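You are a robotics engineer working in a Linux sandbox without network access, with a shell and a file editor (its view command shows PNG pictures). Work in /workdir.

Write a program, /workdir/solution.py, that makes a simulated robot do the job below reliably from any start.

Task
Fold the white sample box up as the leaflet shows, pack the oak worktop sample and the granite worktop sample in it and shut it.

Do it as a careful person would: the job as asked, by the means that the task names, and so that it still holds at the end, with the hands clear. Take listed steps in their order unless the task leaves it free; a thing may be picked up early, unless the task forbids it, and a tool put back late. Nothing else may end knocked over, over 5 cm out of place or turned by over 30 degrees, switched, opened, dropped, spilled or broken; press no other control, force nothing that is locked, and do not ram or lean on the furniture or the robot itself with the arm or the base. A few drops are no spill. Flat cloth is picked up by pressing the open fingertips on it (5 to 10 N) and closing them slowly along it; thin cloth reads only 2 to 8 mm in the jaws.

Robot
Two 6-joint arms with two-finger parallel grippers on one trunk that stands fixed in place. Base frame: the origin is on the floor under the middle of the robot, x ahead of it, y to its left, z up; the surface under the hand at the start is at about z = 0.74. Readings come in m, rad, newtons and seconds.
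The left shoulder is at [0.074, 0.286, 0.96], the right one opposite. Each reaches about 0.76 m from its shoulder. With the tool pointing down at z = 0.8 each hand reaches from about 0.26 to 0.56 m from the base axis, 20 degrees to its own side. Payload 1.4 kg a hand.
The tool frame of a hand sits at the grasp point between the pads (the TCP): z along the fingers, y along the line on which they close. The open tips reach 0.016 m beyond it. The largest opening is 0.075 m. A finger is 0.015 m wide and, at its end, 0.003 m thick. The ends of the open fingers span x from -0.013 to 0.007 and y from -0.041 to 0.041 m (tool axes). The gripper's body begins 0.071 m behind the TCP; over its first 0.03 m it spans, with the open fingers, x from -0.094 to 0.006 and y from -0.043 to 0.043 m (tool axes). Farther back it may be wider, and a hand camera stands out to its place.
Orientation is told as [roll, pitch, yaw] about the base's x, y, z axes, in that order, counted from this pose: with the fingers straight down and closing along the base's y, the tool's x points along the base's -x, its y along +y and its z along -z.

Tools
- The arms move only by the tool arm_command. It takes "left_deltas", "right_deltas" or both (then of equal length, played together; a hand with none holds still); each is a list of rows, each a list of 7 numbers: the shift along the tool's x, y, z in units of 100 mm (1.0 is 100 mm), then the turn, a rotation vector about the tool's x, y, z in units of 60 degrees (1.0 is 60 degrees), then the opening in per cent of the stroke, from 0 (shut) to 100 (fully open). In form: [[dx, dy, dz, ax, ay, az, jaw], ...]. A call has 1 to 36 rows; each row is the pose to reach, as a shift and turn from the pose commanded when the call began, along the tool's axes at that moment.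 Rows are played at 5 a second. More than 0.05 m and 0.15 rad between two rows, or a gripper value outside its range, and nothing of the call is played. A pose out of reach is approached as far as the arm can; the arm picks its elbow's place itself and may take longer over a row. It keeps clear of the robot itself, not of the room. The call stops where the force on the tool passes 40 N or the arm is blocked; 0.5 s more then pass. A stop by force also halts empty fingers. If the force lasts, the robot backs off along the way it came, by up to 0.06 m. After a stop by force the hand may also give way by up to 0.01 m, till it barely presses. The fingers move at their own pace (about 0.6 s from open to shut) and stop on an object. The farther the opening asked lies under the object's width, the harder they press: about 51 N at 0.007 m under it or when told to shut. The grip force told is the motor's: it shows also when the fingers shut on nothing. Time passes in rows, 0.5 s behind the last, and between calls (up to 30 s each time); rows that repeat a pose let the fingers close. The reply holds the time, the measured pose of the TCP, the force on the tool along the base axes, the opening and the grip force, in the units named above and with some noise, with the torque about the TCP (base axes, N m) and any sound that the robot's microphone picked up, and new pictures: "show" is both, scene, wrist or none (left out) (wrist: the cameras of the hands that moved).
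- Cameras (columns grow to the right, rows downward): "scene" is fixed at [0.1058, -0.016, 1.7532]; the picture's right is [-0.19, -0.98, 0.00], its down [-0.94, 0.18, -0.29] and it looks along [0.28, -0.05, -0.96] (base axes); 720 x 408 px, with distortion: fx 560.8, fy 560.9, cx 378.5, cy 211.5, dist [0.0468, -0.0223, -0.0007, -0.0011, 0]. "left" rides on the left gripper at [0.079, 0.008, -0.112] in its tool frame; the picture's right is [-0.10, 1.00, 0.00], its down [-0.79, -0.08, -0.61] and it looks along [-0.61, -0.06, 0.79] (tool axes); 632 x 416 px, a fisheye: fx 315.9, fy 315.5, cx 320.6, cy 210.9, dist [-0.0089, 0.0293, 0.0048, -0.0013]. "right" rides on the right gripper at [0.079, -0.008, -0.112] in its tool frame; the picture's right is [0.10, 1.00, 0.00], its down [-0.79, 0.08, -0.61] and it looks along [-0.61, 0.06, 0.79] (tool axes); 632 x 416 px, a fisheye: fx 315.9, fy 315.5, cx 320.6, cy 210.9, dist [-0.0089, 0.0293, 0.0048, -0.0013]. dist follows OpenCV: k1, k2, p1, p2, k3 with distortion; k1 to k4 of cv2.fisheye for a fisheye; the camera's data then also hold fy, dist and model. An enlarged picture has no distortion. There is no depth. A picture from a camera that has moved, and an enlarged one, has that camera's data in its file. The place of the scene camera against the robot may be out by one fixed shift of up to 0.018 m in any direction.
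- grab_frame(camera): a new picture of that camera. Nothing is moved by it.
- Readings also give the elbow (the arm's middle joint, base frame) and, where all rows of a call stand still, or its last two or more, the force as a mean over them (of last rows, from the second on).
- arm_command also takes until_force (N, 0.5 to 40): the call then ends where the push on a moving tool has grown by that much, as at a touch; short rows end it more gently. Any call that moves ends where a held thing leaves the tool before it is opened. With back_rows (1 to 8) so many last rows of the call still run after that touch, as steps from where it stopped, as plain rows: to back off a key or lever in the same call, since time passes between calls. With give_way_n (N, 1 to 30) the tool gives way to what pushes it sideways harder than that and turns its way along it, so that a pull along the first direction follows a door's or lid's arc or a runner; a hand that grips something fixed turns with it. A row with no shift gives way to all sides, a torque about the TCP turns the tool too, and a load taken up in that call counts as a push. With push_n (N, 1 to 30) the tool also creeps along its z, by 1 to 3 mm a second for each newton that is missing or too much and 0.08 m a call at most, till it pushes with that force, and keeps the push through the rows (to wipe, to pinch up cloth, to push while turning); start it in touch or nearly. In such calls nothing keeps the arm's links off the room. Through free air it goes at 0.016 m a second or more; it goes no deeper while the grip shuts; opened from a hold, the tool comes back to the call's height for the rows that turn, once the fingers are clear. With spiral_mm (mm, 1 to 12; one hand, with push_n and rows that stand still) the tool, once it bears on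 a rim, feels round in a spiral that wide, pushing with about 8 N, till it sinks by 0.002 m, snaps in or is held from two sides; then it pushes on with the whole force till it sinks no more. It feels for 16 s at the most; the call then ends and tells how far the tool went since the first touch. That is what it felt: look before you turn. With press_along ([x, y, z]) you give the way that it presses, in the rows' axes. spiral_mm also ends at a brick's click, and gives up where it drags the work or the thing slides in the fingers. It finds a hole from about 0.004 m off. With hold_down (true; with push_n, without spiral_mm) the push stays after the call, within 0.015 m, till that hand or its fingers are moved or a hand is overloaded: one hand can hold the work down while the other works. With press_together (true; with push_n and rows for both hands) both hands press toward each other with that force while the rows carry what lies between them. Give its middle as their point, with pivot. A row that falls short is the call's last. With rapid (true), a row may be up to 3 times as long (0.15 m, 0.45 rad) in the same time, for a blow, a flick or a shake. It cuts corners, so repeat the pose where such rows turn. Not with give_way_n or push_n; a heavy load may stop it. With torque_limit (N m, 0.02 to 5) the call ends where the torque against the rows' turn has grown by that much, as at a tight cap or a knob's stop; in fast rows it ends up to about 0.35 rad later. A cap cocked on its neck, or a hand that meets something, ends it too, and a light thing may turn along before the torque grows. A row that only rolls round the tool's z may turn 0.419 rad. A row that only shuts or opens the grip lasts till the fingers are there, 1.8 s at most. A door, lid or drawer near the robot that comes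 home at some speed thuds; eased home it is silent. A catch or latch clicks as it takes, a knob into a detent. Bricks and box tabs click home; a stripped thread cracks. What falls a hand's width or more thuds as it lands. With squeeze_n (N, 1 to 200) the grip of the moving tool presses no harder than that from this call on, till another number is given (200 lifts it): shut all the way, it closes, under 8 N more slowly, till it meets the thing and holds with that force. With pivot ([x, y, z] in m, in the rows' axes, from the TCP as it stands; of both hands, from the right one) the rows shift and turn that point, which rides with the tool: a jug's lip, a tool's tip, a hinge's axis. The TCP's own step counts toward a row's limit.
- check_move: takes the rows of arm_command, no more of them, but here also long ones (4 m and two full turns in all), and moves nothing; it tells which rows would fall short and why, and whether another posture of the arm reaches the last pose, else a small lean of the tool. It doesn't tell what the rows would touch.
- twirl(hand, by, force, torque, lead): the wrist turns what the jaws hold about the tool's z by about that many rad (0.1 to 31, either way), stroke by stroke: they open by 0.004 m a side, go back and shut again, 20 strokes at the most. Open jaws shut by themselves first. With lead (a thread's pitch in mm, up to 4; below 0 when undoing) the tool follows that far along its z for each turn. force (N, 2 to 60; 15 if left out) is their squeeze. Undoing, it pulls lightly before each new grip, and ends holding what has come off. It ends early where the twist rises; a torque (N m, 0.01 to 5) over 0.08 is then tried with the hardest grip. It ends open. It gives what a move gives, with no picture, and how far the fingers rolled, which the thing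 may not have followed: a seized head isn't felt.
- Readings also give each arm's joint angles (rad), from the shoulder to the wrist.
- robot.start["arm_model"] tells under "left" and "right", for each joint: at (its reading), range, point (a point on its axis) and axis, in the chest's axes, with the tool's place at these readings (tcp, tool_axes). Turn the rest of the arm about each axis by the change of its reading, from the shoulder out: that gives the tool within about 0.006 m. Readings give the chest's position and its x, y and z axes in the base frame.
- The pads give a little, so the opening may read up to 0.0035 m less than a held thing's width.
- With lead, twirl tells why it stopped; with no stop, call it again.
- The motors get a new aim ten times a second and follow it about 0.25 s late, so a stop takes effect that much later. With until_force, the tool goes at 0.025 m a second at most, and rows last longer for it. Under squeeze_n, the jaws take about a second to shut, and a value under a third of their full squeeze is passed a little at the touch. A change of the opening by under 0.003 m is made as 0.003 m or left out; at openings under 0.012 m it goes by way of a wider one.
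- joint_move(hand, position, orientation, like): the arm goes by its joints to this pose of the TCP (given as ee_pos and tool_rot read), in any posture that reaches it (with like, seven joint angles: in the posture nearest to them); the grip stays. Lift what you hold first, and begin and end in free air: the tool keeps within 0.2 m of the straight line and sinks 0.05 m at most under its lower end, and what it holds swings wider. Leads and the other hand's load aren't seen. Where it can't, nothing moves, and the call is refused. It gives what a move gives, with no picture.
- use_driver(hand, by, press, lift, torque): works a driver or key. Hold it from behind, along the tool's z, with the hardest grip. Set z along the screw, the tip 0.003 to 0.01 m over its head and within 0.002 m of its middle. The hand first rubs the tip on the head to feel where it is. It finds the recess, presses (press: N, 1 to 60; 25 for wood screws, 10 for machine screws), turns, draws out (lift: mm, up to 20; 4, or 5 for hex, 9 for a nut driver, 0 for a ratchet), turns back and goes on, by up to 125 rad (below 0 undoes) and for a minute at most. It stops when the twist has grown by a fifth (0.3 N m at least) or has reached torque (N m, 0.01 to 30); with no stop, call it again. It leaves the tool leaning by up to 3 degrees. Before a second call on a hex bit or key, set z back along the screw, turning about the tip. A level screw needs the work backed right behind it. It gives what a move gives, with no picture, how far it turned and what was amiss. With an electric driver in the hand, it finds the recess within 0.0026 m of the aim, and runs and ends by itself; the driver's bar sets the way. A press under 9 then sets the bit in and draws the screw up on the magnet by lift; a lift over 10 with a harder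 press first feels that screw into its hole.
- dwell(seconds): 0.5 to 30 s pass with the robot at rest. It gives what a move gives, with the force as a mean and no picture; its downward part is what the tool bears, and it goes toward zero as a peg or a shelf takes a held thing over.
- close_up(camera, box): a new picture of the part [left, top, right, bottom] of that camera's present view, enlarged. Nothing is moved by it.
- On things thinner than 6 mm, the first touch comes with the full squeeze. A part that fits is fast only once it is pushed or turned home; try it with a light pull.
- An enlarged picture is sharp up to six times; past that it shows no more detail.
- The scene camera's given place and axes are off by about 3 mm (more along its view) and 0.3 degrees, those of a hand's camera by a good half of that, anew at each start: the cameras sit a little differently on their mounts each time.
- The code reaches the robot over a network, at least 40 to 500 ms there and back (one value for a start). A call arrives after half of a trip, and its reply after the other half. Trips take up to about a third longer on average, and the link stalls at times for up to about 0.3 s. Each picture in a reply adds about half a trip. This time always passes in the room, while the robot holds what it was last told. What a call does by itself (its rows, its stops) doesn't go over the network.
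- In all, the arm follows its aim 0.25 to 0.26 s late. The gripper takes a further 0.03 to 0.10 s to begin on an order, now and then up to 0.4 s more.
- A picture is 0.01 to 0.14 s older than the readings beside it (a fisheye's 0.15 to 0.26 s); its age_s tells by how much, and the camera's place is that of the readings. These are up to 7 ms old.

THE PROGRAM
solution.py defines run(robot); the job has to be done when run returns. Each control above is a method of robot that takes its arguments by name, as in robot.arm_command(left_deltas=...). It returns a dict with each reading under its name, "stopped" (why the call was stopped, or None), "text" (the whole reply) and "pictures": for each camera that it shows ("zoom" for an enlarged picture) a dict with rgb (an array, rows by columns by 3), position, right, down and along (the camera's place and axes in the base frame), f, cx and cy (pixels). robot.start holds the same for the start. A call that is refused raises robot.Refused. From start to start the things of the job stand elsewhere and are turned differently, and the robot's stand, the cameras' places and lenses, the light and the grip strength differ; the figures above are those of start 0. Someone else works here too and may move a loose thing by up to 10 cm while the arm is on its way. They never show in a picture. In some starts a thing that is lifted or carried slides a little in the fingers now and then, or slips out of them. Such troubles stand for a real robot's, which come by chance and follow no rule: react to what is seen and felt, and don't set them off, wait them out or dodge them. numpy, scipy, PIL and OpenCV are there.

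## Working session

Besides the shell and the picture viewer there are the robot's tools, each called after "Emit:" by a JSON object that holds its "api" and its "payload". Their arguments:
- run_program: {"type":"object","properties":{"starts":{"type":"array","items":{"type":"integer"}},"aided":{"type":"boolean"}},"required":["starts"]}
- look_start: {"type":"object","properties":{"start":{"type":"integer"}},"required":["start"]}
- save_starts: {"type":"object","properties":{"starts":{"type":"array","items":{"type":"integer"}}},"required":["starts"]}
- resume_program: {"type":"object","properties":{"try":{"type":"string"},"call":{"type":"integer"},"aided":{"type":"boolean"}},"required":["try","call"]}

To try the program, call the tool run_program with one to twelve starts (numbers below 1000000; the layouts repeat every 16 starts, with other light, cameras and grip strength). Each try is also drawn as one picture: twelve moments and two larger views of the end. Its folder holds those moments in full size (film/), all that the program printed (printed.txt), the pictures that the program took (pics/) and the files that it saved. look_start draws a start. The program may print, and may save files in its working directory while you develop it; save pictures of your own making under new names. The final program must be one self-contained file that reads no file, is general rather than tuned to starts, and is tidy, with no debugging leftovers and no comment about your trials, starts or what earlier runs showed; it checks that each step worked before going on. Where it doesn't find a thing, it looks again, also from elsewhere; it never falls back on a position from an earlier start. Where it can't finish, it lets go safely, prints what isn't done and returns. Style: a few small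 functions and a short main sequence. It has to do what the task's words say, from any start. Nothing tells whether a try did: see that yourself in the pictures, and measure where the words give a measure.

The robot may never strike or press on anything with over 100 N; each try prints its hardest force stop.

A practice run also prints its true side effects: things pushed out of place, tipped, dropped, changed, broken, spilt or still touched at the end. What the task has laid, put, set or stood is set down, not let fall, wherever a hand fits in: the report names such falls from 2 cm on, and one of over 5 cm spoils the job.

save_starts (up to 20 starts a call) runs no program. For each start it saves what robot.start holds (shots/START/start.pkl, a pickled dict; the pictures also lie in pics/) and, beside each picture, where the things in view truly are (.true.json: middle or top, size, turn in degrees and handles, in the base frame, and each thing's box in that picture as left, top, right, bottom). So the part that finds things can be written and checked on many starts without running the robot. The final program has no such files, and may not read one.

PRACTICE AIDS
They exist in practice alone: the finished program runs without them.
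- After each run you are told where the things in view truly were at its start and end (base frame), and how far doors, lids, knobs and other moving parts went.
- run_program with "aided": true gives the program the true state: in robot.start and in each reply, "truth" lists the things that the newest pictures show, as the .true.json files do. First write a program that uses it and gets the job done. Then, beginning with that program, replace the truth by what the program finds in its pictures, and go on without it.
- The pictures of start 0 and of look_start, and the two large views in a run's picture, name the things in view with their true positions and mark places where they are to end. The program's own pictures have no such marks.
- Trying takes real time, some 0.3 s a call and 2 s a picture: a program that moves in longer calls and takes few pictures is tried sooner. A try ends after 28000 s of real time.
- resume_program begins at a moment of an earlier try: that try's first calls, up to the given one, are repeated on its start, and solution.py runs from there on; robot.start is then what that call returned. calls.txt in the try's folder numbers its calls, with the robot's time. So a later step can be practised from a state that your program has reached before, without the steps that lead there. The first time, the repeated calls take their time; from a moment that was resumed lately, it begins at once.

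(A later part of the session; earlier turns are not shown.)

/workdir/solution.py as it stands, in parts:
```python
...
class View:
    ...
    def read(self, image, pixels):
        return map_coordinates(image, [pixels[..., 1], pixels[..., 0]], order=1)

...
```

Emit:
{"api": "resume_program", "payload": {"try": "132_start4", "call": 538, "aided": true}}

```text
start 4: the program ran to its end; ended at 1787 s after 33 calls; force stops 0; side effects: none; picture: runs/141_start4/film.png
truly, at the start (base frame, m): white sample box middle [0.323, -0.006, 0.741], turned 24.0 degrees; oak worktop sample middle [0.346, 0.401, 0.75], turned -22.0 degrees; white sample box inside top [0.323, -0.004, 0.743], turned 24.0 degrees; granite worktop sample middle [0.312, -0.41, 0.75], turned 91.0 degrees; short pine block middle [0.45, 0.78, 0.91], turned -5.0 degrees; white sample box lid flap middle [0.205, 0.257, 0.741], turned to 0.0 degrees (shut 90.0, open 0.0); white sample box right lid wing middle [0.333, 0.218, 0.741], turned to 0.0 degrees (shut 90.0, open 0.0); white sample box lid middle [0.242, 0.174, 0.741], turned to -0.0 degrees (shut 90.0, open 0.0); white sample box inner wall middle [0.388, -0.149, 0.741], turned to -0.0 degrees (shut 90.0, open 0.0); white sample box left front ear middle [0.264, -0.145, 0.741], turned to -0.0 degrees (shut 90.0, open 0.0); white sample box right back ear middle [0.383, 0.132, 0.741], turned to 0.0 degrees (shut 90.0, open 0.0); caliper slider middle [0.422, 0.944, 0.888], slid to 0.06 (shut 0.0, open 0.105); white sample box wall top middle [0.376, -0.124, 0.741], turned to -0.0 degrees (shut 90.0, open 0.0)
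truly, at the end (base frame, m): white sample box middle [0.362, -0.045, 0.741], turned 4.0 degrees; oak worktop sample middle [0.323, -0.041, 0.753], turned -85.0 degrees; white sample box inside top [0.361, -0.044, 0.743], turned 4.0 degrees; granite worktop sample middle [0.395, -0.038, 0.753], turned 93.0 degrees; white sample box wall top middle [0.367, -0.119, 0.791], turned to 90.2 degrees (shut 90.0, open 0.0); white sample box lid middle [0.361, -0.039, 0.787], turned to 94.7 degrees (shut 90.0, open 0.0); white sample box back wall middle [0.356, 0.032, 0.766], turned to 88.0 degrees (shut 90.0, open 0.0); white sample box left back ear middle [0.297, 0.024, 0.766], turned to 89.5 degrees (shut 90.0, open 0.0); white sample box inner wall middle [0.367, -0.115, 0.766], turned to 89.0 degrees (shut 90.0, open 0.0); white sample box front wall middle [0.367, -0.122, 0.766], turned to 89.4 degrees (shut 90.0, open 0.0); white sample box lid flap middle [0.366, -0.11, 0.764], turned to 85.1 degrees (shut 90.0, open 0.0); white sample box left lid wing middle [0.279, -0.047, 0.768], turned to 87.9 degrees (shut 90.0, open 0.0); white sample box right side middle [0.448, -0.039, 0.766], turned to 89.7 degrees (shut 90.0, open 0.0); white sample box left side middle [0.275, -0.052, 0.766], turned to 89.7 degrees (shut 90.0, open 0.0); leaflet middle [0.64, 0.07, 0.873], turned -90.0 degrees
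truly, parts that move: white sample box lid flap turns from 90 (shut) to 0 (open) degrees: 0 at the start, 0 to 126.7 on the way, 85.1 at the end; white sample box right lid wing turns from 90 (shut) to 0 (open) degrees: 0 at the start, 0 to 88.3 on the way, 88.3 at the end; white sample box lid turns from 90 (shut) to 0 (open) degrees: -0 at the start, -0.4 to 94.7 on the way, 94.7 at the end; white sample box inner wall turns from 90 (shut) to 0 (open) degrees: -0 at the start, -0 to 89 on the way, 89 at the end; white sample box left front ear turns from 90 (shut) to 0 (open) degrees: -0 at the start, -0 to -0 on the way, -0 at the end; white sample box right back ear turns from 90 (shut) to 0 (open) degrees: 0 at the start, 0 to 90.4 on the way, 90 at the end; caliper slider slides from 0 (shut) to 105 (open) mm: 60 at the start, 60 to 60 on the way, 60 at the end; white sample box wall top turns from 90 (shut) to 0 (open) degrees: -0 at the start, -0 to 90.2 on the way, 90.2 at the end
```

```bash
cd /workdir; ls runs | tail -2; cat runs/141*/dbg.txt | cut -c1-150
```

```text
140_start4
141_start4
[538]  plan plan_push left (20, 90) 1.91
[538]  plan hold right ((0, -75, 52), 50, 0, 0) 1.96
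[540]  align hold r [ 3.8 -5.5  0.6] [ 0.1 -0.3 -2.3  0.3  0.2  0. ] err [-8.4 -6.1] -0.6
[541]    hold r [  1.4 -70.2  51. ] aim [ -0. -75.  52.] F [1.  3.3 4.9] o 0.0
[542]    peek  err [-8.4 -6.1] -0.6 
[544]    push_lid l [ -3.8   0.6 135.6] aim [  0.   -3.9 142. ] F [-2.5  3.5 -0.1] o 0.0
[545]    peek  err [-7.4 -4.1] -1.6 lid=42.2 back=90.5 nbe=90.0 fbe=90.0
[546]    straddle_back l [  0.    0.6 121.8] aim [  0.    1.  115.8] F [-2.2  3.6  3.2] o 18.8
[547]    peek  err [-7.4 -3.1] -1.6 lid=55.9 flap=42.9 back=83.8
[548]    straddle_back l [  4.3  21.6 108.5] aim [ 0.  27.7 85.1] F [-1.6  3.7  8.9] o 70.1
[549]    peek  err [-8.4 -2.1] -1.6 lid=44.8 back=90.5 flap=53.1
[550]    straddle_back l [ 3.8 28.7 94.9] aim [ 0.  27.7 85.1] F [0.4 4.4 5.4] o 70.7
[551]    peek  err [-8.4 -1.1] -1.6 lid=54.4 back=85.2 flap=48.2
[552]    tuck_flap r [ -1.5 -79.7 128.7] aim [  0.  -74.7 131.8] F [ 3.3 -3.1 -1.4] o 0.0
[553]    peek  err [-7.4  2.9] -1.6 flap=50.2 lid=53.2 back=87.8
[554]    tuck_flap l [ 1.6 22.6 91. ] aim [ 0.  27.7 85.1] F [-1.   4.9  3. ] o 70.3
[554]    tuck_flap r [ -2.  -54.7  95.8] aim [  0.  -53.4 102.7] F [-0.8 -3.  -0.1] o 0.0
[555]    peek  err [-7.4  2.9] -1.6 flap=112.2 lid=50.5 back=90.5
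[556]    tuck_flap l [ 1.8 15.9 85.2] aim [ 0.  23.4 78. ] F [-1.1  4.6  3.2] o 67.1
[556]    tuck_flap r [ -1.9 -51.6  77.3] aim [  0. -54.  80.] F [ 0.6 -2.4  0.7] o 0.0
[557]    peek  err [-7.4  3.9] -1.6 flap=126.7 lid=58.5
[558]    tuck_flap l [ 1.7 14.9 78.9] aim [ 0.  20.1 70.3] F [-3.3  7.4  4.1] o 67.1
[558]    tuck_flap r [ -1.9 -55.4  63.9] aim [ -0. -56.  67.] F [-0.6 -6.3  2.9] o 0.0
[559]    peek  err [-7.4  3.9] -1.6 flap=122.3 lid=66.4 back=88.5
[560]    tuck_flap l [ 1.5 12.5 74. ] aim [ 0.  17.9 62.2] F [-2.3  7.5  6.3] o 66.9
[560]    tuck_flap r [ -1.5 -61.5  53.2] aim [ -0. -58.  59.] F [ 1.1 -5.3  1.6] o 0.0
[561]    peek  err [-7.4  3.9] -1.6 flap=116.6 lid=70.2
[562]    tuck_flap l [ 2.  10.8 73.6] aim [ 0.  17.1 57. ] F [-2.5  7.6  8.9] o 63.7
[562]    tuck_flap r [ -1.4 -63.4  53.7] aim [ -0. -62.  58.] F [-2.1 -2.9 -1.6] o 0.0
[563]    peek  err [-7.4  3.9] -1.6 
[564]    tuck_flap l [ 2.2 12.2 62.7] aim [-0.  16.9 56. ] F [-1.8  1.4  5.1] o 64.0
[564]    tuck_flap r [  2.7 -73.6  60.5] aim [ -0. -76.  60.] F [-0.8 -0.5 -0.7] o 0.0
[565]    peek  err [-7.4  3.9] -1.6 flap=105.3 lid=83.8 back=86.5
[566]    shut_lid r [ -1.  -50.7  50.1] aim [  0. -52.  52.] F [-0.4  0.4 14.9] o 0.0
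[567]    peek  err [-7.4  3.9] -1.6 back=88.2 flap=85.3 lid=94.5
[568]    shut_lid l [ -2.2  53.6 116.3] aim [  0.7  52.5 120.7] F [-2.   2.2 -2.3] o 74.9
[569]    peek  err [-7.4  3.9] -1.6 
[570]    shut_lid r [  0.2 -62.4 135.8] aim [ -1.6 -64.3 138.4] F [ 0.   0.1 -2.4] o 0.0
[571]    peek  err [-7.4  3.9] -1.6 
[571] real 63
```

```bash
cd /workdir; wc -l src/*; cat dev/mk.sh; cat dev/dry.sh; cat dev/s.sh
```

```text
  151 src/a_base.py
  141 src/b_box.py
  268 src/c_see.py
  236 src/d_arm.py
  157 src/e_plan.py
  104 src/f_find.py
   73 src/g_watch.py
   98 src/h_touch.py
  306 src/i_fold.py
  125 src/j_lid.py
  195 src/k_samples.py
  178 src/z_main.py
 2032 total
cat /workdir/src/[a-z]_*.py /workdir/dev/hooks.py /workdir/dev/$1 > /workdir/solution.py
cd /workdir/dev; (python3 t2.py 'range(0,8)' > /tmp/a.txt &  python3 t2.py 'range(8,16)' > /tmp/b.txt; wait); cat /tmp/a.txt /tmp/b.txt | sed "s/'//g; s/oak>\[0.3[3-7], -*0.0[0-9]\], granite>\[0.4[0-9], -*0.0[0-9]\]//" | cut -c1-260
cd /workdir/runs; for r in $1_start*; do echo "== $r" $(grep -o "see .*" $r/dbg.txt | grep -o " \(ns\|fs\|nw\|fw\|flap\|back\)=[-0-9]*/[-0-9]*" | sed 's/=[-0-9]*\//=/' | awk -F= '{if($1==p)printf ",%s",$2;else printf " %s",$0;p=$1}'); grep "!!\|real\|thud" $r/dbg.txt | sed 's/; looking again//; s/; the commanded pose.*//; s/(the readings are.*//; s/(hand on some.*//; s/stopped in row/row/; s/the force on the tool passed its limit at//' | cut -c1-110 | awk '{k=$0;sub(/^\[[0-9]*\]/,"",k);if(k!=p)print;p=k}' | tail -${2:-10}; done
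```

```bash
cd /workdir; cat src/j_lid.py; cat src/z_main.py
```

```text
# ------------------------------------------------------------------- the lid

def hold_floor(rig, busy):
    park(rig.lid_arm)
    hold(rig.front_arm, [(0, 10, 3), (0, -10, 3)], 14, -1, (45, 38, 52), busy)


def lift_lid(rig, goal=60):
    """Lift the flat lid by a wing, far enough for the fingers to get under it afterwards."""
    arm, rest = rig.lid_arm, 0.6 * (goal - 22)
    shapes = [rig.box.folded({'back': angle}) for angle in (*np.linspace(0, goal, 5), rest)]
    option = choose(option for name, s in (('near wing', -1), ('far wing', 1)) for option in grip_options(
        arm, shapes, name, [(113 * s, 238)], (-s, 0), [skew * s for skew in (35, 50, 20, 60)],
        lambda skew, flip: abs(abs(skew) - 40) / 100))
    hold_floor(rig, sweep(option))
    pose = take(option, {}, 34)
    there = [pose({'back': angle}).but(push=rig.box.way(0, -sin(angle), cos(angle)))
             for angle in np.linspace(0, goal, 9)[1:]]
    back = [pose({'back': angle}) for angle in np.linspace(goal, rest, 5)[1:]]
    arm.move(*there, there[-1].but(push=1.3 * there[-1].push, rows=3), *back, *letting_go(back[-1], 30))
    lift_off(rig.front_arm)


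def push_goal(box, back, lid, heading, spin, gap=0):
    """The pose in which the shut fingertips push the lid from behind, or wait a gap short of it."""
    point, axes = box.folded({'back': back, 'lid': lid}).on('lid', 0, 247.7, -1.4 - gap)
    lean, way = np.interp(back + lid, (40, 90, 180), (72, 62, 30)), box.way(sin(heading), -cos(heading), 0)
    R = frame(way * sin(lean) - UP * cos(lean), box.way(-cos(heading), -sin(heading), 0)) @ about(UP, spin * box.lid_side)
    return Goal(point, R, 0, 2 * axes[:, 2] * (gap == 0), 3, leading(R, axes[:, 2]))


def plan_push(rig, path):
    clouds = [obstacles(rig, {'back': back, 'lid': lid}) for back, lid in path]
    return choose(Option(rig.lid_arm, choice, abs(choice[0] - 20) / 100,
                         [(push_goal(rig.box, *folds, *choice), points) for folds, points in zip(path, clouds)])
                  for choice in itertools.product((20, 0, 35), (0, 90, 180, 270)))


def push_lid(rig, option, path):
    """Push the lid through pairs of angles of the back and the lid."""
    arm = option.arm
    travel(arm, push_goal(rig.box, *path[0], *option.choice, 15).moved(rig.box.way(0, 0.06, 0)))
    goals = [push_goal(rig.box, *folds, *option.choice) for folds in path[1:]]
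    arm.move(push_goal(rig.box, *path[0], *option.choice, 15), *goals, goals[-1].but(rows=2))


def raise_back(rig):
    """Push the back wall upright against the ears, and ease it off again."""
    path = [(rig.box.angles['back'], rig.box.angles['lid']), (50, 0), (70, 0), (91, 8)]
    option = plan_push(rig, path)
    hold_floor(rig, sweep(option))
    push_lid(rig, option, path)
    clear = push_goal(rig.box, 36, 0, *option.choice, 10)
    option.arm.move(push_goal(rig.box, 70, 0, *option.choice).but(push=None), clear,
                    clear.moved(rig.box.way(0, 0.05, 0)))
    lift_off(rig.front_arm)


def fork_goal(arm, lid, force=0, reach=60, rise=0, opening=None):
    """The pose with one fingertip on the lid and the other behind the back wall, which it keeps upright."""
    box = arm.rig.box
    point, axes = box.folded({'back': 90, 'lid': lid}).on('lid', 0, 125.7 + reach, -1.4)
    span = point - box.at(0, 78.6, 38 + rise)
    opening = min(OPEN, opening or np.linalg.norm(span) / MM)
    across = box.way(1, 0, 0) * np.sign(box.way(1, 0, 0) @ arm.aim.R[:, 0])
    z = np.cross(across, span)
    R = frame(-np.sign(z[2]) * z, across)
    return Goal(point, R, opening, 2.5 * axes[:, 2] - box.way(0, force, 0), 4, finger(R, span, opening))


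def straddle_back(arm):
    """Open the fingers on the half-shut lid so that one of them gets behind the back wall."""
    arm.move(fork_goal(arm, 50, 0, 100, 48, 20))
    for reach in (56, 48, 40):
        arm.move(fork_goal(arm, 54, 0, reach, 34, OPEN), Goal(rows=2), fork_goal(arm, 56, 0, reach, 8, OPEN),
                 fork_goal(arm, 56, opening=OPEN), fork_goal(arm, 56))
        if arm.pose(finger(arm.aim.R, -UP, arm.opening()))[0][2] < TABLE + 0.048:
            return
    raise Setback('the finger did not get behind the back wall')


def tuck_flap(pusher, guide):
    """Bring the lid down with one hand while the other steers its flap in behind the front wall."""
    box = pusher.rig.box

    def flap(angle, gap=0):
        return box.folded({'back': 90, 'lid': 56, 'flap': angle}).on('flap', 0, 298.7, -1.4 - gap)[0]

    start = box.angles['flap']
    near = flap(start, 12)
    guide.move(Goal(box.at(0, -78, 54), rows=3, tip=TIP), Goal(box.at(0, -115, 70)),
               Goal(near - box.way(0, 0.03, 0)), Goal(near))
    stages = [(56, flap(start), 0), (56, flap((start + 90) / 2), 1.5), (56, flap(90), 3),
              (56, flap(104), 4), (64, box.at(0, -54, 80), 4), (72, box.at(0, -56, 67), 4),
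              (80, box.at(0, -58, 59), 4), (85, box.at(0, -62, 58), 3), (86, box.at(0, -76, 60), 0)]
    for part in (stages[:4], *([stage] for stage in stages[4:])):
        pusher.rig.play({
            pusher: pusher.rows(*(fork_goal(pusher, lid, force) for lid, _, force in part)),
            guide: guide.rows(*(Goal(point, push=box.way(0, force, 0), rows=4) for _, point, force in part))})
    if pusher.pose(pusher.aim.tip)[0][2] > TABLE + 0.066:
        raise Setback('the lid did not come down')


def shut_lid(rig):
    """Push the lid over, tuck its flap in and press it home."""
    pusher, guide, angles = rig.lid_arm, rig.front_arm, rig.box.angles
    lid = min(angles['lid'], 42)
    path = [(angles['back'], angles['lid'])] + [(back, lid) for back in (50, 70, 90) if back > angles['back']]
    path += [(90, (lid + 42) / 2), (90, 42)]
    option = plan_push(rig, path)
    park(pusher)
    hold(guide, [(0, -75, 52)], 10, -1, (50,), sweep(option))
    push_lid(rig, option, path)
    straddle_back(pusher)
    tuck_flap(pusher, guide)
    box = rig.box
    guide.move(Goal(box.at(0, -110, 75)), Goal(box.at(0, -90, 100)), Goal(box.at(0, -50, 88)),
               Goal(box.at(0, -50, 72), rows=3), Goal(box.at(0, -52, 52), push=-4 * UP, rows=6),
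               Goal(push=-12 * UP, rows=4))
    start = pusher.relax()
    pusher.move(start.moved(box.way(0, 5, 10) * MM).but(jaw=OPEN), start.up(0.06))
    start = guide.relax()
    guide.move(start.but(rows=6), start.up(0.01).but(rows=6), start.up(0.08))


# ------------------------------------------------------------------- the job

def ensure(rig, what, done, action, check, tries=4):
    """Repeat an action till a look shows that it has worked."""
    for _ in range(tries):
        if done():
            return
        try:
            action()
        except Setback as setback:
            print(f'{what}: {setback}; looking again')
            let_go(rig)
        check()
    if not done():
        raise Unfinished(f'could not {what}')


def slide_box(rig):
    """Grip a standing side and slide the box to the work place."""
    def way():
        return [rig.box.shifted((work_place(rig).place - rig.box.place) * share) for share in np.linspace(0, 1, 4)]

    sides = [(name, PANELS[name].outward[0]) for name in ('near side', 'far side') if rig.box.angles[name] > 70]
    option = choose(option for (name, s), arm in itertools.product(sides, rig.arms)
                    for option in grip_options(arm, way(), name, [(122 * s, y) for y in (30, 0, 50, -30)], (-s, 0)))
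    park(option.arm.other)
    take(option, {}, 38)
    path = [grip_goal(shape, *option.choice).but(rows=4) for shape in way()[1:]]
    option.arm.move(*path, Goal(rows=2), *letting_go(path[-1]))


def tidy_up(rig):
    """Clear the samples out of the way and bring the box to the work place, once it can be gripped."""
    def placed():
        x, y, yaw = rig.box.place - work_place(rig).place
        return np.hypot(x, y) < 0.014 and abs(yaw) < 4.5

    if max(rig.box.angles['near side'], rig.box.angles['far side']) < 74:
        return
    for name in list(rig.samples):
        ensure(rig, f'move the {name} sample aside', lambda: packed(rig, name) or not in_the_way(rig, rig.samples[name]),
               lambda: carry_sample(rig, name, side_spots), lambda: find_samples(rig, [name]))
    ensure(rig, 'slide the box within reach', placed, lambda: slide_box(rig), lambda: inspect(rig, {}))


def at_work_place(rig, action):
    """Do an action with the box at the work place or, if it cannot be reached there, a little off it."""
    for rig.nudge in (rig.nudge, 0.025, -0.025, 0.045, -0.045, 0):
        tidy_up(rig)
        try:
            return action()
        except NoWay:
            let_go(rig)
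    raise NoWay('no way to reach it')


def fold(rig, what, action, least, ranges, *expected, tries=4, slack=0):
    """Repeat an action till the folds have their least angles; ranges tell what the folds may come to.

    Folds that come within the slack of these angles get three more tries and then pass.
    """
    def repeat(short, tries):
        ensure(rig, what, lambda: all(rig.box.angles[name] >= angle - short for name, angle in least.items()),
               lambda: at_work_place(rig, action), lambda: inspect(rig, ranges, *expected), tries)

    rig.nudge = 0
    repeat(slack, tries)
    with contextlib.suppress(Unfinished):
        repeat(0, 3)
    repeat(slack, tries)


def fold_up(rig, name):
    fold(rig, f'fold the {name} up', lambda: lever(rig, name), {name: CREASES[name.split()[-1]].least},
         {name: (0, 110)}, *({name: angle} for angle in (15, 35, 60, 85)), tries=14, slack=6)


def fold_sides(rig):
    """Begin with the side that is easier to reach where the box happens to lie."""
    def trouble(where):
        try:
            return plan_stroke(rig, f'{where} side', 0).cost - rig.box.angles[f'{where} side']
        except NoWay:
            return np.inf

    def stand_up(name):
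        with contextlib.suppress(NoWay):
            if rig.box.angles[name] > 36:
                return press_side(rig, name)
        lever(rig, name)

    for where in sorted(('near', 'far'), key=trouble):
        side, ears = f'{where} side', (f'{where} front ear', f'{where} back ear')
        fold_up(rig, side)
        fold(rig, f'stand the {side} upright', lambda: stand_up(side), {side: 85},
             {side: (10, 100), **dict.fromkeys(ears, (-36, 4))}, {side: 88, **dict.fromkeys(ears, -16)}, tries=7, slack=8)


def fold_ears(rig, end):
    for name in (f'near {end} ear', f'far {end} ear'):
        fold(rig, f'fold the {name} in', lambda: fold_ear(rig, name), {name: 79}, {name: (-30, 110)}, {name: 87}, slack=9)


def fold_front(rig):
    def rolled():
        return rig.box.angles['front'] > 74

    def roll():
        if not rolled():
            fold_ears(rig, 'front')
            fold(rig, 'raise the front wall', lambda: crease_front(rig), {'front': 33, 'top': 33},
                 {'front': (0, 70), 'top': (0, 72)}, CURLED)
        at_work_place(rig, lambda: (lock_front if rolled() else roll_front)(rig))

    def look():
        inspect(rig, {'front': (10, 94), 'top': (10, 94)}, LOCKED, SPRUNG, CURLED)
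        if rolled():
            rig.box = rig.box.folded(LOCKED)
        else:
            inspect(rig, {'inner': (0, 80), 'near front ear': (-30, 110), 'far front ear': (-30, 110)})

    ensure(rig, 'roll the front wall over and lock it', lambda: rig.clicked and rolled(), roll, look, 6)


def fold_box(rig):
    fold_sides(rig)
    fold_front(rig)
    fold_ears(rig, 'back')
    for name in ('near wing', 'far wing', 'flap'):
        rig.near_wing_due = name == 'near wing'
        fold_up(rig, name)
    ranges = {'back': (0, 70), 'lid': (-4, 30)}
    fold(rig, 'lift the lid', lambda: lift_lid(rig), {'back': 14}, ranges, {'back': 19})
    fold(rig, 'raise the back wall', lambda: raise_back(rig), {'back': 28}, ranges, {'back': 35})


def pack_samples(rig):
    def look_again(name):
        inspect(rig, {})
        find_samples(rig, [name])

    def carry(name):
        at_work_place(rig, lambda: carry_sample(rig, name, box_spots))

    for name in ('oak', 'granite'):
        ensure(rig, f'pack the {name} sample', lambda: packed(rig, name), lambda: carry(name), lambda: look_again(name), 6)


def shut_box(rig):
    """Shut the lid till it is seen to stay down and to hide the oak, as an open box has much the same outline."""
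    def shut():
        return rig.box.angles['back'] > 82 and rig.box.angles['lid'] > 88

    def look():
        ranges, sprung = {'back': (10, 80), 'lid': (0, 80), 'flap': (-10, 100)}, {'back': 50, 'lid': 43, 'flap': 68}
        view = inspect(rig, {**ranges, 'back': (10, 94), 'lid': (0, 100)}, sprung, {'back': 88, 'lid': 95, 'flap': 85})
        inside = np.linalg.norm(PLAN - rig.box.centre[:2], axis=2) < 0.11
        if shut() and spot_sample('oak', view, inside, rig.box.folded(sprung))[0] > 0.55:
            rig.box = rig.box.folded(sprung)
            inspect(rig, ranges)

    ensure(rig, 'shut the lid', shut, lambda: at_work_place(rig, lambda: shut_lid(rig)), look, 6)


def run(robot):
    rig = Rig(robot)
    try:
        survey(rig)
        find_samples(rig, ('oak', 'granite'))
        fold_box(rig)
        pack_samples(rig)
        shut_box(rig)
        print('The box is folded, packed and shut.')
    except (Unfinished, Setback) as trouble:
        print(f'Not finished: {trouble}.')
        let_go(rig)
    with contextlib.suppress(Setback):
        park(*rig.arms)
```

```bash
cd /workdir; sh dev/dry.sh
```

```text
0 ok [oak>[0.41, 0.38], fold_ear:0.7, oak>[0.33, -0.03], granite>[0.4, -0.03]] 354 4287 13
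1 ok [plan_stroke:0.8, granite>[0.45, -0.46], fold_ear:0.7, oak>[0.38, -0.03], granite>[0.45, -0.03]] 339 4014 11
2 ok [oak>[0.41, 0.48], granite>[0.45, -0.44], fold_ear:0.7, ] 350 4132 12
3 ok [oak>[0.41, 0.38], fold_ear:0.7, ] 333 4082 11
4 ok [plan_stroke:0.8, granite>[0.41, -0.46], fold_ear:0.7, oak>[0.33, -0.03], granite>[0.4, -0.03]] 349 4194 17
5 ok [oak>[0.41, 0.38], fold_ear:0.7, ] 332 4071 16
6 ok [oak>[0.41, 0.38], fold_ear:0.7, ] 334 4092 15
7 ok [oak>[0.41, 0.38], granite>[0.41, -0.46], fold_ear:0.7, ] 335 4112 17
8 ok [plan_stroke:0.1, fold_ear:0.7, ] 322 4007 11
9 ok [oak>[0.41, 0.38], fold_ear:0.7, ] 344 4164 11
10 ok [NO plan_stroke, oak>[0.41, 0.38], fold_ear:0.7, ] 331 4012 11
11 ok [oak>[0.41, 0.38], fold_ear:0.7, ] 343 4116 11
12 ok [oak>[0.41, 0.44], fold_ear:0.7, oak>[0.41, 0.03], granite>[0.34, 0.03]] 344 4138 14
13 ok [NO plan_stroke, granite>[0.45, -0.44], fold_ear:0.7, oak>[0.32, -0.03], granite>[0.39, -0.03]] 352 4290 17
14 ok [granite>[0.41, -0.46], fold_ear:0.7, ] 339 4068 16
15 ok [granite>[0.41, -0.46], fold_ear:0.7, NO plan_carry, drag[ 0.6  0.2 90. ], plan_carry:0.2, ] 330 3987 16
```

```bash
cd /workdir; cat dev/hooks.py; cat dev/h1.py
```

```text
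# ---- development hooks
import pickle, time, traceback, builtins
np.set_printoptions(precision=1, suppress=True, linewidth=200)
LOG=[];VIEWS=[];N=[0];TRUTH=[{},{}];RIG=[None];ASSIST=False;FROM=None;WATCH=();DBG=open('dbg.txt','w')
def note(*a): builtins.print(f'[{N[0]}]',*a,file=DBG,flush=True)
def print(*a): note('!!',*a);('looking again' in a[0]) or builtins.print(f'[{N[0]}]',str(a[0])[:110])
TN={'left side':'near side','right side':'far side','left front ear':'near front ear','right front ear':'far front ear','left back ear':'near back ear','right back ear':'far back ear','front wall':'front','wall top':'top','inner wall':'inner','back wall':'back','lid':'lid','lid flap':'flap','left lid wing':'near wing','right lid wing':'far wing'}
def tr(r):
    T=r['truth'] if isinstance(r['truth'],list) else r['truth']['things']
    return {t['name'].replace('white sample box','box').replace('box ',''):t for t in T}
def tangles(T,side):
    A={TN[k]:t['now'] for k,t in T.items() if k in TN}
    return A if side>0 else {k.replace('near','X').replace('far','near').replace('X','far'):v for k,v in A.items()}
def ab(k): return ''.join(w[0] for w in k.split()) if ' ' in k else k
def plain(x):
    if isinstance(x,tuple) and hasattr(x,'_fields'): return ('NT',type(x).__name__,tuple(x))
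    return x
def state(rig):
    return pickle.dumps(([{k:plain(v) for k,v in vars(a).items() if k!='rig'} for a in rig.arms],{k:np.packbits(v) if k=='bare' else v for k,v in vars(rig).items() if k not in('robot','arms','last','box')},None if rig.box is None else (rig.box.place,rig.box.angles),{k:v for k,v in rig.last.items() if k not in('pictures','arm_model','truth')}))
def restore(robot,run,n):
    log=pickle.load(open(f'/workdir/runs/{run}/log.pkl','rb'));arms,d,box,last=pickle.loads(log[n])
    assert abs(last['time_s']-robot.start['time_s'])<25,(last['time_s'],robot.start['time_s'])
    st=robot.start;robot.start=last;rig=Rig(robot);robot.start=st;d['bare']=np.unpackbits(d['bare'])[:rig.bare.size].reshape(rig.bare.shape)>0;vars(rig).update(d);rig.box=box and Box(*box[0],box[1])
    for a,v in zip(rig.arms,arms): vars(a).update({k:globals()[x[1]](*x[2]) if isinstance(x,tuple) and len(x)==3 and isinstance(x[0],str) else x for k,x in v.items()})
    LOG[:]=log[:n];N[0]=n;return rig
def stack(): return [f.name for f in traceback.extract_stack()]
_call=Rig.call
def call(self,tool,**kw):
    LOG.append(state(self));RIG[0]=self
    try: r=_call(self,tool,**kw)
    except Setback: LOG.pop();raise
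    N[0]+=1
    if r.get('stopped'): note('STOP',r['stopped'][:90],stack()[-5:-2])
    if 'out of reach' in r['text']: note([l[:150] for l in r['text'].split('\n') if 'out of reach' in l])
    if re.search('heard',r['text']): note(re.findall('heard.{0,30}',r['text']))
    if tool=='joint_move': note('swing')
    if tool=='grab_frame' and 'truth' in r: TRUTH[:]=[{**TRUTH[0],**tr(r)},tr(r)]
    return r
Rig.call=call
_play=Rig.play
def play(self,paths,**kw):
    try: _play(self,paths,**kw)
    finally:
        S=stack()
        if set(S)&set(WATCH) and 'travel' not in S:
            for a in paths: where(a,[s for s in S if s not in('play','move')][-2])
            if 'truth' in self.last: peek(self)
Rig.play=play
_look=Arm.look
def look(self):
    v=_look(self);b=self.rig.box;v.n=N[0]
    VIEWS.append(dict(n=N[0],hand=self.name,lens=v.lens,jpg=cv2.imencode('.png',v.rgb)[1],mounted=v.mounted,pivot=v.pivot,free=np.packbits(v.free),joints=v.joints,mount=v.mount,box=b and (b.place,dict(b.angles)),truth=TRUTH[-1],tag=stack()[-6:-2]));v.rec=VIEWS[-1];return v
Arm.look=look
def err(rig):
    b=TRUTH[0].get('box')
    if not b or not rig.box: return ''
    return f"err {(rig.box.place[:2]-b['centre'][:2])*1e3} {(rig.box.place[2]-b['yaw']+90)%180-90:.1f}"
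def where(arm,tag='',tip=None):
    tip=(arm.aim.tip if arm.aim else TCP) if tip is None else tip;p,R=arm.pose(tip);B=arm.rig.box
    note(f"   {tag} {arm.name[0]} {B.axes.T@(p-B.centre)*1e3}"+(f" aim {B.axes.T@(arm.aim.point-B.centre)*1e3}" if arm.aim else '')+f" F {B.axes.T@arm.rig.last[arm.name+'_force']} o {arm.opening():.1f}")
def peek(rig,tag=''):
    old=tangles(TRUTH[0],rig.box.lid_side);rig.call('grab_frame',camera='scene')
    note(f'   peek {tag}',err(rig),' '.join(f"{ab(k)}={t}" for k,t in tangles(TRUTH[1],rig.box.lid_side).items() if abs(t-(old.get(k) or 0))>1))
_align=align
def align(arm,steady=False):
    rig=arm.rig;b=rig.box
    try: _align(arm,steady)
    finally:
        d=(rig.box.place-b.place)*[1e3,1e3,1];e=arm.fix*[1e3,1e3,1e3,57,57,57]
        if WATCH or abs(np.r_[d[:2],e[:3]]).max()>3.5 or abs(d[2])>1.2 or not arm.fix.any(): note(' align',stack()[-3],arm.name[0],d,e,err(rig))
_best=best_fit
def best_fit(guesses,views,ranges):
    b=_best(guesses,views,ranges);views[0].rec.update(ranges=ranges,guesses=[(g.place,g.angles) for g in guesses]);AG[0]=b and [f'{agreement(b,v):.2f}' for v in views];return b
AG=[0]
_inspect=inspect
def inspect(rig,ranges,*expected):
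    b=rig.box;view=_inspect(rig,ranges,*expected);A=tangles(TRUTH[0],b.lid_side);now=rig.box.angles
    note('see',' '.join(f"{ab(k)}={now[k]:.0f}"+(f"/{A[k]:.0f}" if k in A else '')+('*' if abs(now[k]-A.get(k,now[k]))>4 else '') for k in NAMES if k in ranges or abs(now[k]-A.get(k,now[k]))>4),'moved',(rig.box.place-b.place)*[1e3,1e3,1],err(rig),*(AG[0] or ()))
    if ASSIST: rig.box=rig.box.folded({k:A[k] for k in A if abs(now[k]-A[k])>5 and k in ranges})
    return view
_sight=sight_samples
def sight_samples(rig,view,names):
    f=_sight(rig,view,names)
    for n in names:
        t=TRUTH[1].get(n+' worktop sample');p=rig.samples.get(n)
        note(n,(p*[1e3,1e3,1] if n in f else 'none'),t and (f"err {(p[:2]-t['centre'][:2])*1e3} {(p[2]-t['yaw']+90)%180-90:.0f}" if n in f else t['centre']))
    return f
_choose=choose
def choose(options,busy=None):
    who=stack()[-3];o=_choose(options,busy)
    if WATCH and who!='face': note(' plan',who,o.arm.name,str(o.choice)[-60:],round(2-o.cost,2))
    return o
def main(rig):
    if rig.box is None: survey(rig);note('survey',err(rig),rig.table_edge,rig.leaflet)
    if not rig.samples: find_samples(rig,('oak','granite'))
    fold_box(rig);pack_samples(rig);shut_box(rig);print('done');park(*rig.arms)
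def run(robot):
    rig=restore(robot,*FROM) if FROM else Rig(robot);t=time.time()
    try: main(rig)
    except (Unfinished,Setback) as e: print('END '+str(e));note([f.name for f in traceback.extract_tb(e.__traceback__)][2:])
    except Exception: print('CRASH');note(traceback.format_exc()[-1500:])
    note('real',round(time.time()-t));LOG.append(state(rig));pickle.dump(LOG,open('log.pkl','wb'));pickle.dump(VIEWS,open('views.pkl','wb'))
def wall(arm,tag=''):
    rig=arm.rig;B=rig.box;p,R=arm.pose(TIP);F=B.axes.T@rig.last[arm.name+'_force'];g=rig.last[arm.name+'_grasp_force'];o=arm.opening()
    rig.call('grab_frame',camera='scene');A=tangles(TRUTH[0],B.lid_side);f,t,i=A['front'],A['top'],A['inner']
    note(f"{tag} {f:.1f}/{t:.1f}/{i:.1f} y={49*sin(f-90)+6.8*sin(t+f-90)+50*sin(270-f-t-i):.1f} o={o:.1f} g={g:.0f} p={B.axes.T@(p-B.centre)*1e3} F={F.round()}")
    return t
def stepwise(names,angles,every=1):
    _move=Arm.move
    def move(self,*goals,**kw):
        S=stack()
        if S[-3] not in names: return _move(self,*goals,**kw)
        for k in range(0,len(goals),every):
            _move(self,*goals[k:k+every],**kw);rig=self.rig;B=rig.box;o=self.opening();L=rig.last
            P=[B.axes.T@(self.pose(TIP+[0,s*o/2e3,0])[0]-B.centre)*1e3 for s in ((1,-1) if o>8 else (0,))];F=B.axes.T@L[self.name+'_force'];g=L[self.name+'_grasp_force']
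            rig.call('grab_frame',camera='scene');A=tangles(TRUTH[0],B.lid_side);b=TRUTH[0]['box']
            note(self.name[0],k,*(p.round().astype(int) for p in P),f'o{o:.0f} g{g:.0f}',F.round().astype(int),*(f'{ab(a)}={A.get(a)}' for a in angles),(np.array(b['centre'][:2])*1e3).astype(int),b['yaw'])
    Arm.move=move
ASSIST=False
```

```bash
cd /workdir/dev; sh mk.sh h1.py; python3 -c "import ast;ast.parse(open('/workdir/solution.py').read())"
```

```text
(no output)
```

Emit:
{"api": "run_program", "payload": {"starts": [0,2,3,4,6,9,11,13,15,21,23,28], "aided": true}}

```text
start 0: the program ran to its end; ended at 2122 s after 668 calls; force stops 0; side effects: none; picture: runs/142_start0/film.png
truly, at the start (base frame, m): white sample box middle [0.377, -0.12, 0.741], turned 13.0 degrees; oak worktop sample middle [0.419, 0.227, 0.75], turned -45.0 degrees; white sample box inside top [0.376, -0.118, 0.743], turned 13.0 degrees; granite worktop sample middle [0.349, -0.433, 0.75], turned 15.0 degrees; white sample box left lid wing middle [0.233, 0.052, 0.741], turned to 0.0 degrees (shut 90.0, open 0.0); white sample box lid middle [0.332, 0.072, 0.741], turned to 0.0 degrees (shut 90.0, open 0.0); white sample box lid flap middle [0.311, 0.161, 0.741], turned to 0.0 degrees (shut 90.0, open 0.0); white sample box left back ear middle [0.246, -0.047, 0.741], turned to 0.0 degrees (shut 90.0, open 0.0); white sample box back wall middle [0.354, -0.021, 0.741], turned to -0.0 degrees (shut 90.0, open 0.0); white sample box left front ear middle [0.292, -0.245, 0.741], turned to -0.0 degrees (shut 90.0, open 0.0); white sample box right lid wing middle [0.429, 0.098, 0.741], turned to 0.0 degrees (shut 90.0, open 0.0); white sample box wall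 top middle [0.406, -0.246, 0.741], turned to -0.0 degrees (shut 90.0, open 0.0); white sample box front wall middle [0.4, -0.219, 0.741], turned to -0.0 degrees (shut 90.0, open 0.0); white sample box inner wall middle [0.412, -0.272, 0.741], turned to 0.0 degrees (shut 90.0, open 0.0); white sample box left side middle [0.268, -0.145, 0.741], turned to 0.0 degrees (shut 90.0, open 0.0); white sample box right back ear middle [0.462, 0.004, 0.741], turned to 0.0 degrees (shut 90.0, open 0.0)
truly, at the end (base frame, m): white sample box middle [0.402, -0.412, 0.741], turned 6.0 degrees; oak worktop sample middle [0.417, -0.565, 0.75], turned -177.0 degrees; white sample box inside top [0.402, -0.411, 0.743], turned 6.0 degrees; granite worktop sample middle [0.442, -0.411, 0.753], turned 97.0 degrees; white sample box wall top middle [0.41, -0.486, 0.791], turned to 88.3 degrees (shut 90.0, open 0.0); white sample box inner wall middle [0.409, -0.482, 0.767], turned to 90.9 degrees (shut 90.0, open 0.0); white sample box front wall middle [0.41, -0.489, 0.766], turned to 89.4 degrees (shut 90.0, open 0.0); white sample box left side middle [0.316, -0.422, 0.766], turned to 89.1 degrees (shut 90.0, open 0.0); white sample box left lid wing middle [0.305, -0.285, 0.847], turned to 87.6 degrees (shut 90.0, open 0.0); white sample box lid flap middle [0.383, -0.24, 0.909], turned to 77.3 degrees (shut 90.0, open 0.0); white sample box left back ear middle [0.335, -0.345, 0.766], turned to 87.5 degrees (shut 90.0, open 0.0); white sample box lid middle [0.385, -0.262, 0.834], turned to 18.3 degrees (shut 90.0, open 0.0); white sample box right side middle [0.488, -0.403, 0.766], turned to 89.1 degrees (shut 90.0, open 0.0); white sample box right lid wing middle [0.472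, -0.267, 0.847], turned to 77.7 degrees (shut 90.0, open 0.0); white sample box right back ear middle [0.453, -0.331, 0.766], turned to 85.1 degrees (shut 90.0, open 0.0); white sample box back wall middle [0.391, -0.318, 0.757], turned to 40.4 degrees (shut 90.0, open 0.0)
truly, parts that move: white sample box left lid wing turns from 90 (shut) to 0 (open) degrees: 0 at the start, 0 to 91 on the way, 87.6 at the end; white sample box lid turns from 90 (shut) to 0 (open) degrees: 0 at the start, -0.7 to 41.5 on the way, 18.3 at the end; white sample box lid flap turns from 90 (shut) to 0 (open) degrees: 0 at the start, 0 to 137.4 on the way, 77.3 at the end; white sample box left back ear turns from 90 (shut) to 0 (open) degrees: 0 at the start, -16 to 161.2 on the way, 87.5 at the end; white sample box back wall turns from 90 (shut) to 0 (open) degrees: -0 at the start, -1.7 to 90.6 on the way, 40.4 at the end; white sample box left front ear turns from 90 (shut) to 0 (open) degrees: -0 at the start, -15.8 to 160.5 on the way, 89.6 at the end; white sample box right lid wing turns from 90 (shut) to 0 (open) degrees: 0 at the start, 0 to 87.6 on the way, 77.7 at the end; white sample box wall top turns from 90 (shut) to 0 (open) degrees: -0 at the start, -0.1 to 98.2 on the way, 88.3 at the end
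[668] END could not move the granite sample aside

start 2: the program ran to its end; ended at 1674 s after 522 calls; force stops 2, the hardest at 40 N; side effects: none; picture: runs/142_start2/film.png
truly, at the start (base frame, m): white sample box middle [0.482, 0.075, 0.741], turned 16.0 degrees; oak worktop sample middle [0.487, 0.423, 0.75], turned 6.0 degrees; white sample box inside top [0.482, 0.077, 0.743], turned 16.0 degrees; granite worktop sample middle [0.509, -0.257, 0.75], turned 95.0 degrees; white sample box left lid wing middle [0.329, 0.239, 0.741], turned to 0.0 degrees (shut 90.0, open 0.0); white sample box left back ear middle [0.347, 0.141, 0.741], turned to 0.0 degrees (shut 90.0, open 0.0); white sample box lid middle [0.426, 0.265, 0.741], turned to 0.0 degrees (shut 90.0, open 0.0); white sample box back wall middle [0.454, 0.173, 0.741], turned to -0.0 degrees (shut 90.0, open 0.0); white sample box left side middle [0.376, 0.044, 0.741], turned to 0.0 degrees (shut 90.0, open 0.0); white sample box lid flap middle [0.4, 0.352, 0.741], turned to 0.0 degrees (shut 90.0, open 0.0); white sample box right lid wing middle [0.522, 0.296, 0.741], turned to 0.0 degrees (shut 90.0, open 0.0); white sample box right back ear middle [0.56, 0.204, 0.741], turned to 0.0 degrees (shut 90.0, open 0.0); white sample box left front ear middle [0.405, -0.054, 0.741], turned to -0.0 degrees (shut 90.0, open 0.0); white sample box right side middle [0.589, 0.107, 0.741], turned to 0.0 degrees (shut 90.0, open 0.0); white sample box front wall middle [0.511, -0.022, 0.741], turned to -0.0 degrees (shut 90.0, open 0.0); white sample box wall top middle [0.519, -0.048, 0.741], turned to -0.0 degrees (shut 90.0, open 0.0)
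truly, at the end (base frame, m): white sample box inside top [0.398, -0.059, 0.743], turned 3.0 degrees; white sample box wall top middle [0.401, -0.134, 0.791], turned to 90.4 degrees (shut 90.0, open 0.0); white sample box front wall middle [0.402, -0.138, 0.766], turned to 89.4 degrees (shut 90.0, open 0.0); white sample box inner wall middle [0.401, -0.13, 0.766], turned to 88.7 degrees (shut 90.0, open 0.0); white sample box left side middle [0.311, -0.065, 0.766], turned to 89.7 degrees (shut 90.0, open 0.0); white sample box left lid wing middle [0.316, -0.06, 0.768], turned to 90.9 degrees (shut 90.0, open 0.0); white sample box lid middle [0.398, -0.054, 0.787], turned to 95.1 degrees (shut 90.0, open 0.0); white sample box back wall middle [0.394, 0.017, 0.766], turned to 87.6 degrees (shut 90.0, open 0.0); white sample box right side middle [0.484, -0.057, 0.766], turned to 89.7 degrees (shut 90.0, open 0.0)
truly, parts that move: white sample box left lid wing turns from 90 (shut) to 0 (open) degrees: 0 at the start, 0 to 91.7 on the way, 90.9 at the end; white sample box left back ear turns from 90 (shut) to 0 (open) degrees: 0 at the start, -27.8 to 161.3 on the way, 89.4 at the end; white sample box lid turns from 90 (shut) to 0 (open) degrees: 0 at the start, -0.7 to 95.1 on the way, 95.1 at the end; white sample box back wall turns from 90 (shut) to 0 (open) degrees: -0 at the start, -1.6 to 90.5 on the way, 87.6 at the end; white sample box left side turns from 90 (shut) to 0 (open) degrees: 0 at the start, 0 to 142.9 on the way, 89.7 at the end; white sample box lid flap turns from 90 (shut) to 0 (open) degrees: 0 at the start, -0.1 to 131 on the way, 84.6 at the end; white sample box right lid wing turns from 90 (shut) to 0 (open) degrees: 0 at the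 start, 0 to 90.7 on the way, 87.9 at the end; white sample box right back ear turns from 90 (shut) to 0 (open) degrees: 0 at the start, -18.8 to 154.4 on the way, 89.5 at the end
[521] done

start 3: the program ran to its end; ended at 1566 s after 469 calls; force stops 0; side effects: none; picture: runs/142_start3/film.png
truly, at the start (base frame, m): white sample box middle [0.449, -0.16, 0.741], turned -8.0 degrees; oak worktop sample middle [0.5, 0.295, 0.75], turned 128.0 degrees; white sample box inside top [0.45, -0.159, 0.743], turned -8.0 degrees; granite worktop sample middle [0.479, -0.438, 0.75], turned 162.0 degrees; white sample box inner wall middle [0.426, -0.315, 0.741], turned to 0.0 degrees (shut 90.0, open 0.0); white sample box left front ear middle [0.325, -0.245, 0.741], turned to -0.0 degrees (shut 90.0, open 0.0); short pine block middle [0.55, 0.68, 0.91], turned -5.0 degrees; white sample box wall top middle [0.431, -0.288, 0.741], turned to -0.0 degrees (shut 90.0, open 0.0); white sample box front wall middle [0.435, -0.26, 0.741], turned to -0.0 degrees (shut 90.0, open 0.0); white sample box lid flap middle [0.492, 0.125, 0.741], turned to 0.0 degrees (shut 90.0, open 0.0); white sample box left lid wing middle [0.379, 0.053, 0.741], turned to 0.0 degrees (shut 90.0, open 0.0); white sample box left side middle [0.339, -0.144, 0.741], turned to 0.0 degrees (shut 90.0, open 0.0)
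truly, at the end (base frame, m): white sample box inside top [0.403, -0.032, 0.743], turned 3.0 degrees; white sample box wall top middle [0.407, -0.107, 0.791], turned to 90.3 degrees (shut 90.0, open 0.0); white sample box front wall middle [0.407, -0.11, 0.766], turned to 89.4 degrees (shut 90.0, open 0.0); white sample box inner wall middle [0.407, -0.103, 0.766], turned to 88.9 degrees (shut 90.0, open 0.0); white sample box left side middle [0.316, -0.038, 0.766], turned to 89.7 degrees (shut 90.0, open 0.0); white sample box left lid wing middle [0.32, -0.033, 0.768], turned to 88.2 degrees (shut 90.0, open 0.0); white sample box back wall middle [0.398, 0.044, 0.766], turned to 87.6 degrees (shut 90.0, open 0.0); white sample box lid middle [0.402, -0.026, 0.787], turned to 95.1 degrees (shut 90.0, open 0.0); short pine block middle [0.55, 0.68, 0.91], turned -5.0 degrees; white sample box right side middle [0.489, -0.028, 0.766], turned to 89.7 degrees (shut 90.0, open 0.0)
truly, parts that move: white sample box inner wall turns from 90 (shut) to 0 (open) degrees: 0 at the start, 0 to 109.7 on the way, 88.9 at the end; white sample box left front ear turns from 90 (shut) to 0 (open) degrees: -0 at the start, -19.9 to 160.8 on the way, 89.6 at the end; white sample box wall top turns from 90 (shut) to 0 (open) degrees: -0 at the start, -0 to 97.9 on the way, 90.3 at the end; white sample box front wall turns from 90 (shut) to 0 (open) degrees: -0 at the start, -0 to 90.6 on the way, 89.4 at the end; white sample box lid flap turns from 90 (shut) to 0 (open) degrees: 0 at the start, 0 to 121 on the way, 84.6 at the end; white sample box left lid wing turns from 90 (shut) to 0 (open) degrees: 0 at the start, 0 to 90.4 on the way, 88.2 at the end; white sample box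 left side turns from 90 (shut) to 0 (open) degrees: 0 at the start, 0 to 142.4 on the way, 89.7 at the end; white sample box right front ear turns from 90 (shut) to 0 (open) degrees: -0 at the start, -14.6 to 155.7 on the way, 89.6 at the end
[468] done

start 4: the program ran to its end; ended at 1701 s after 534 calls; force stops 3, the hardest at 40 N; side effects: none; picture: runs/142_start4/film.png
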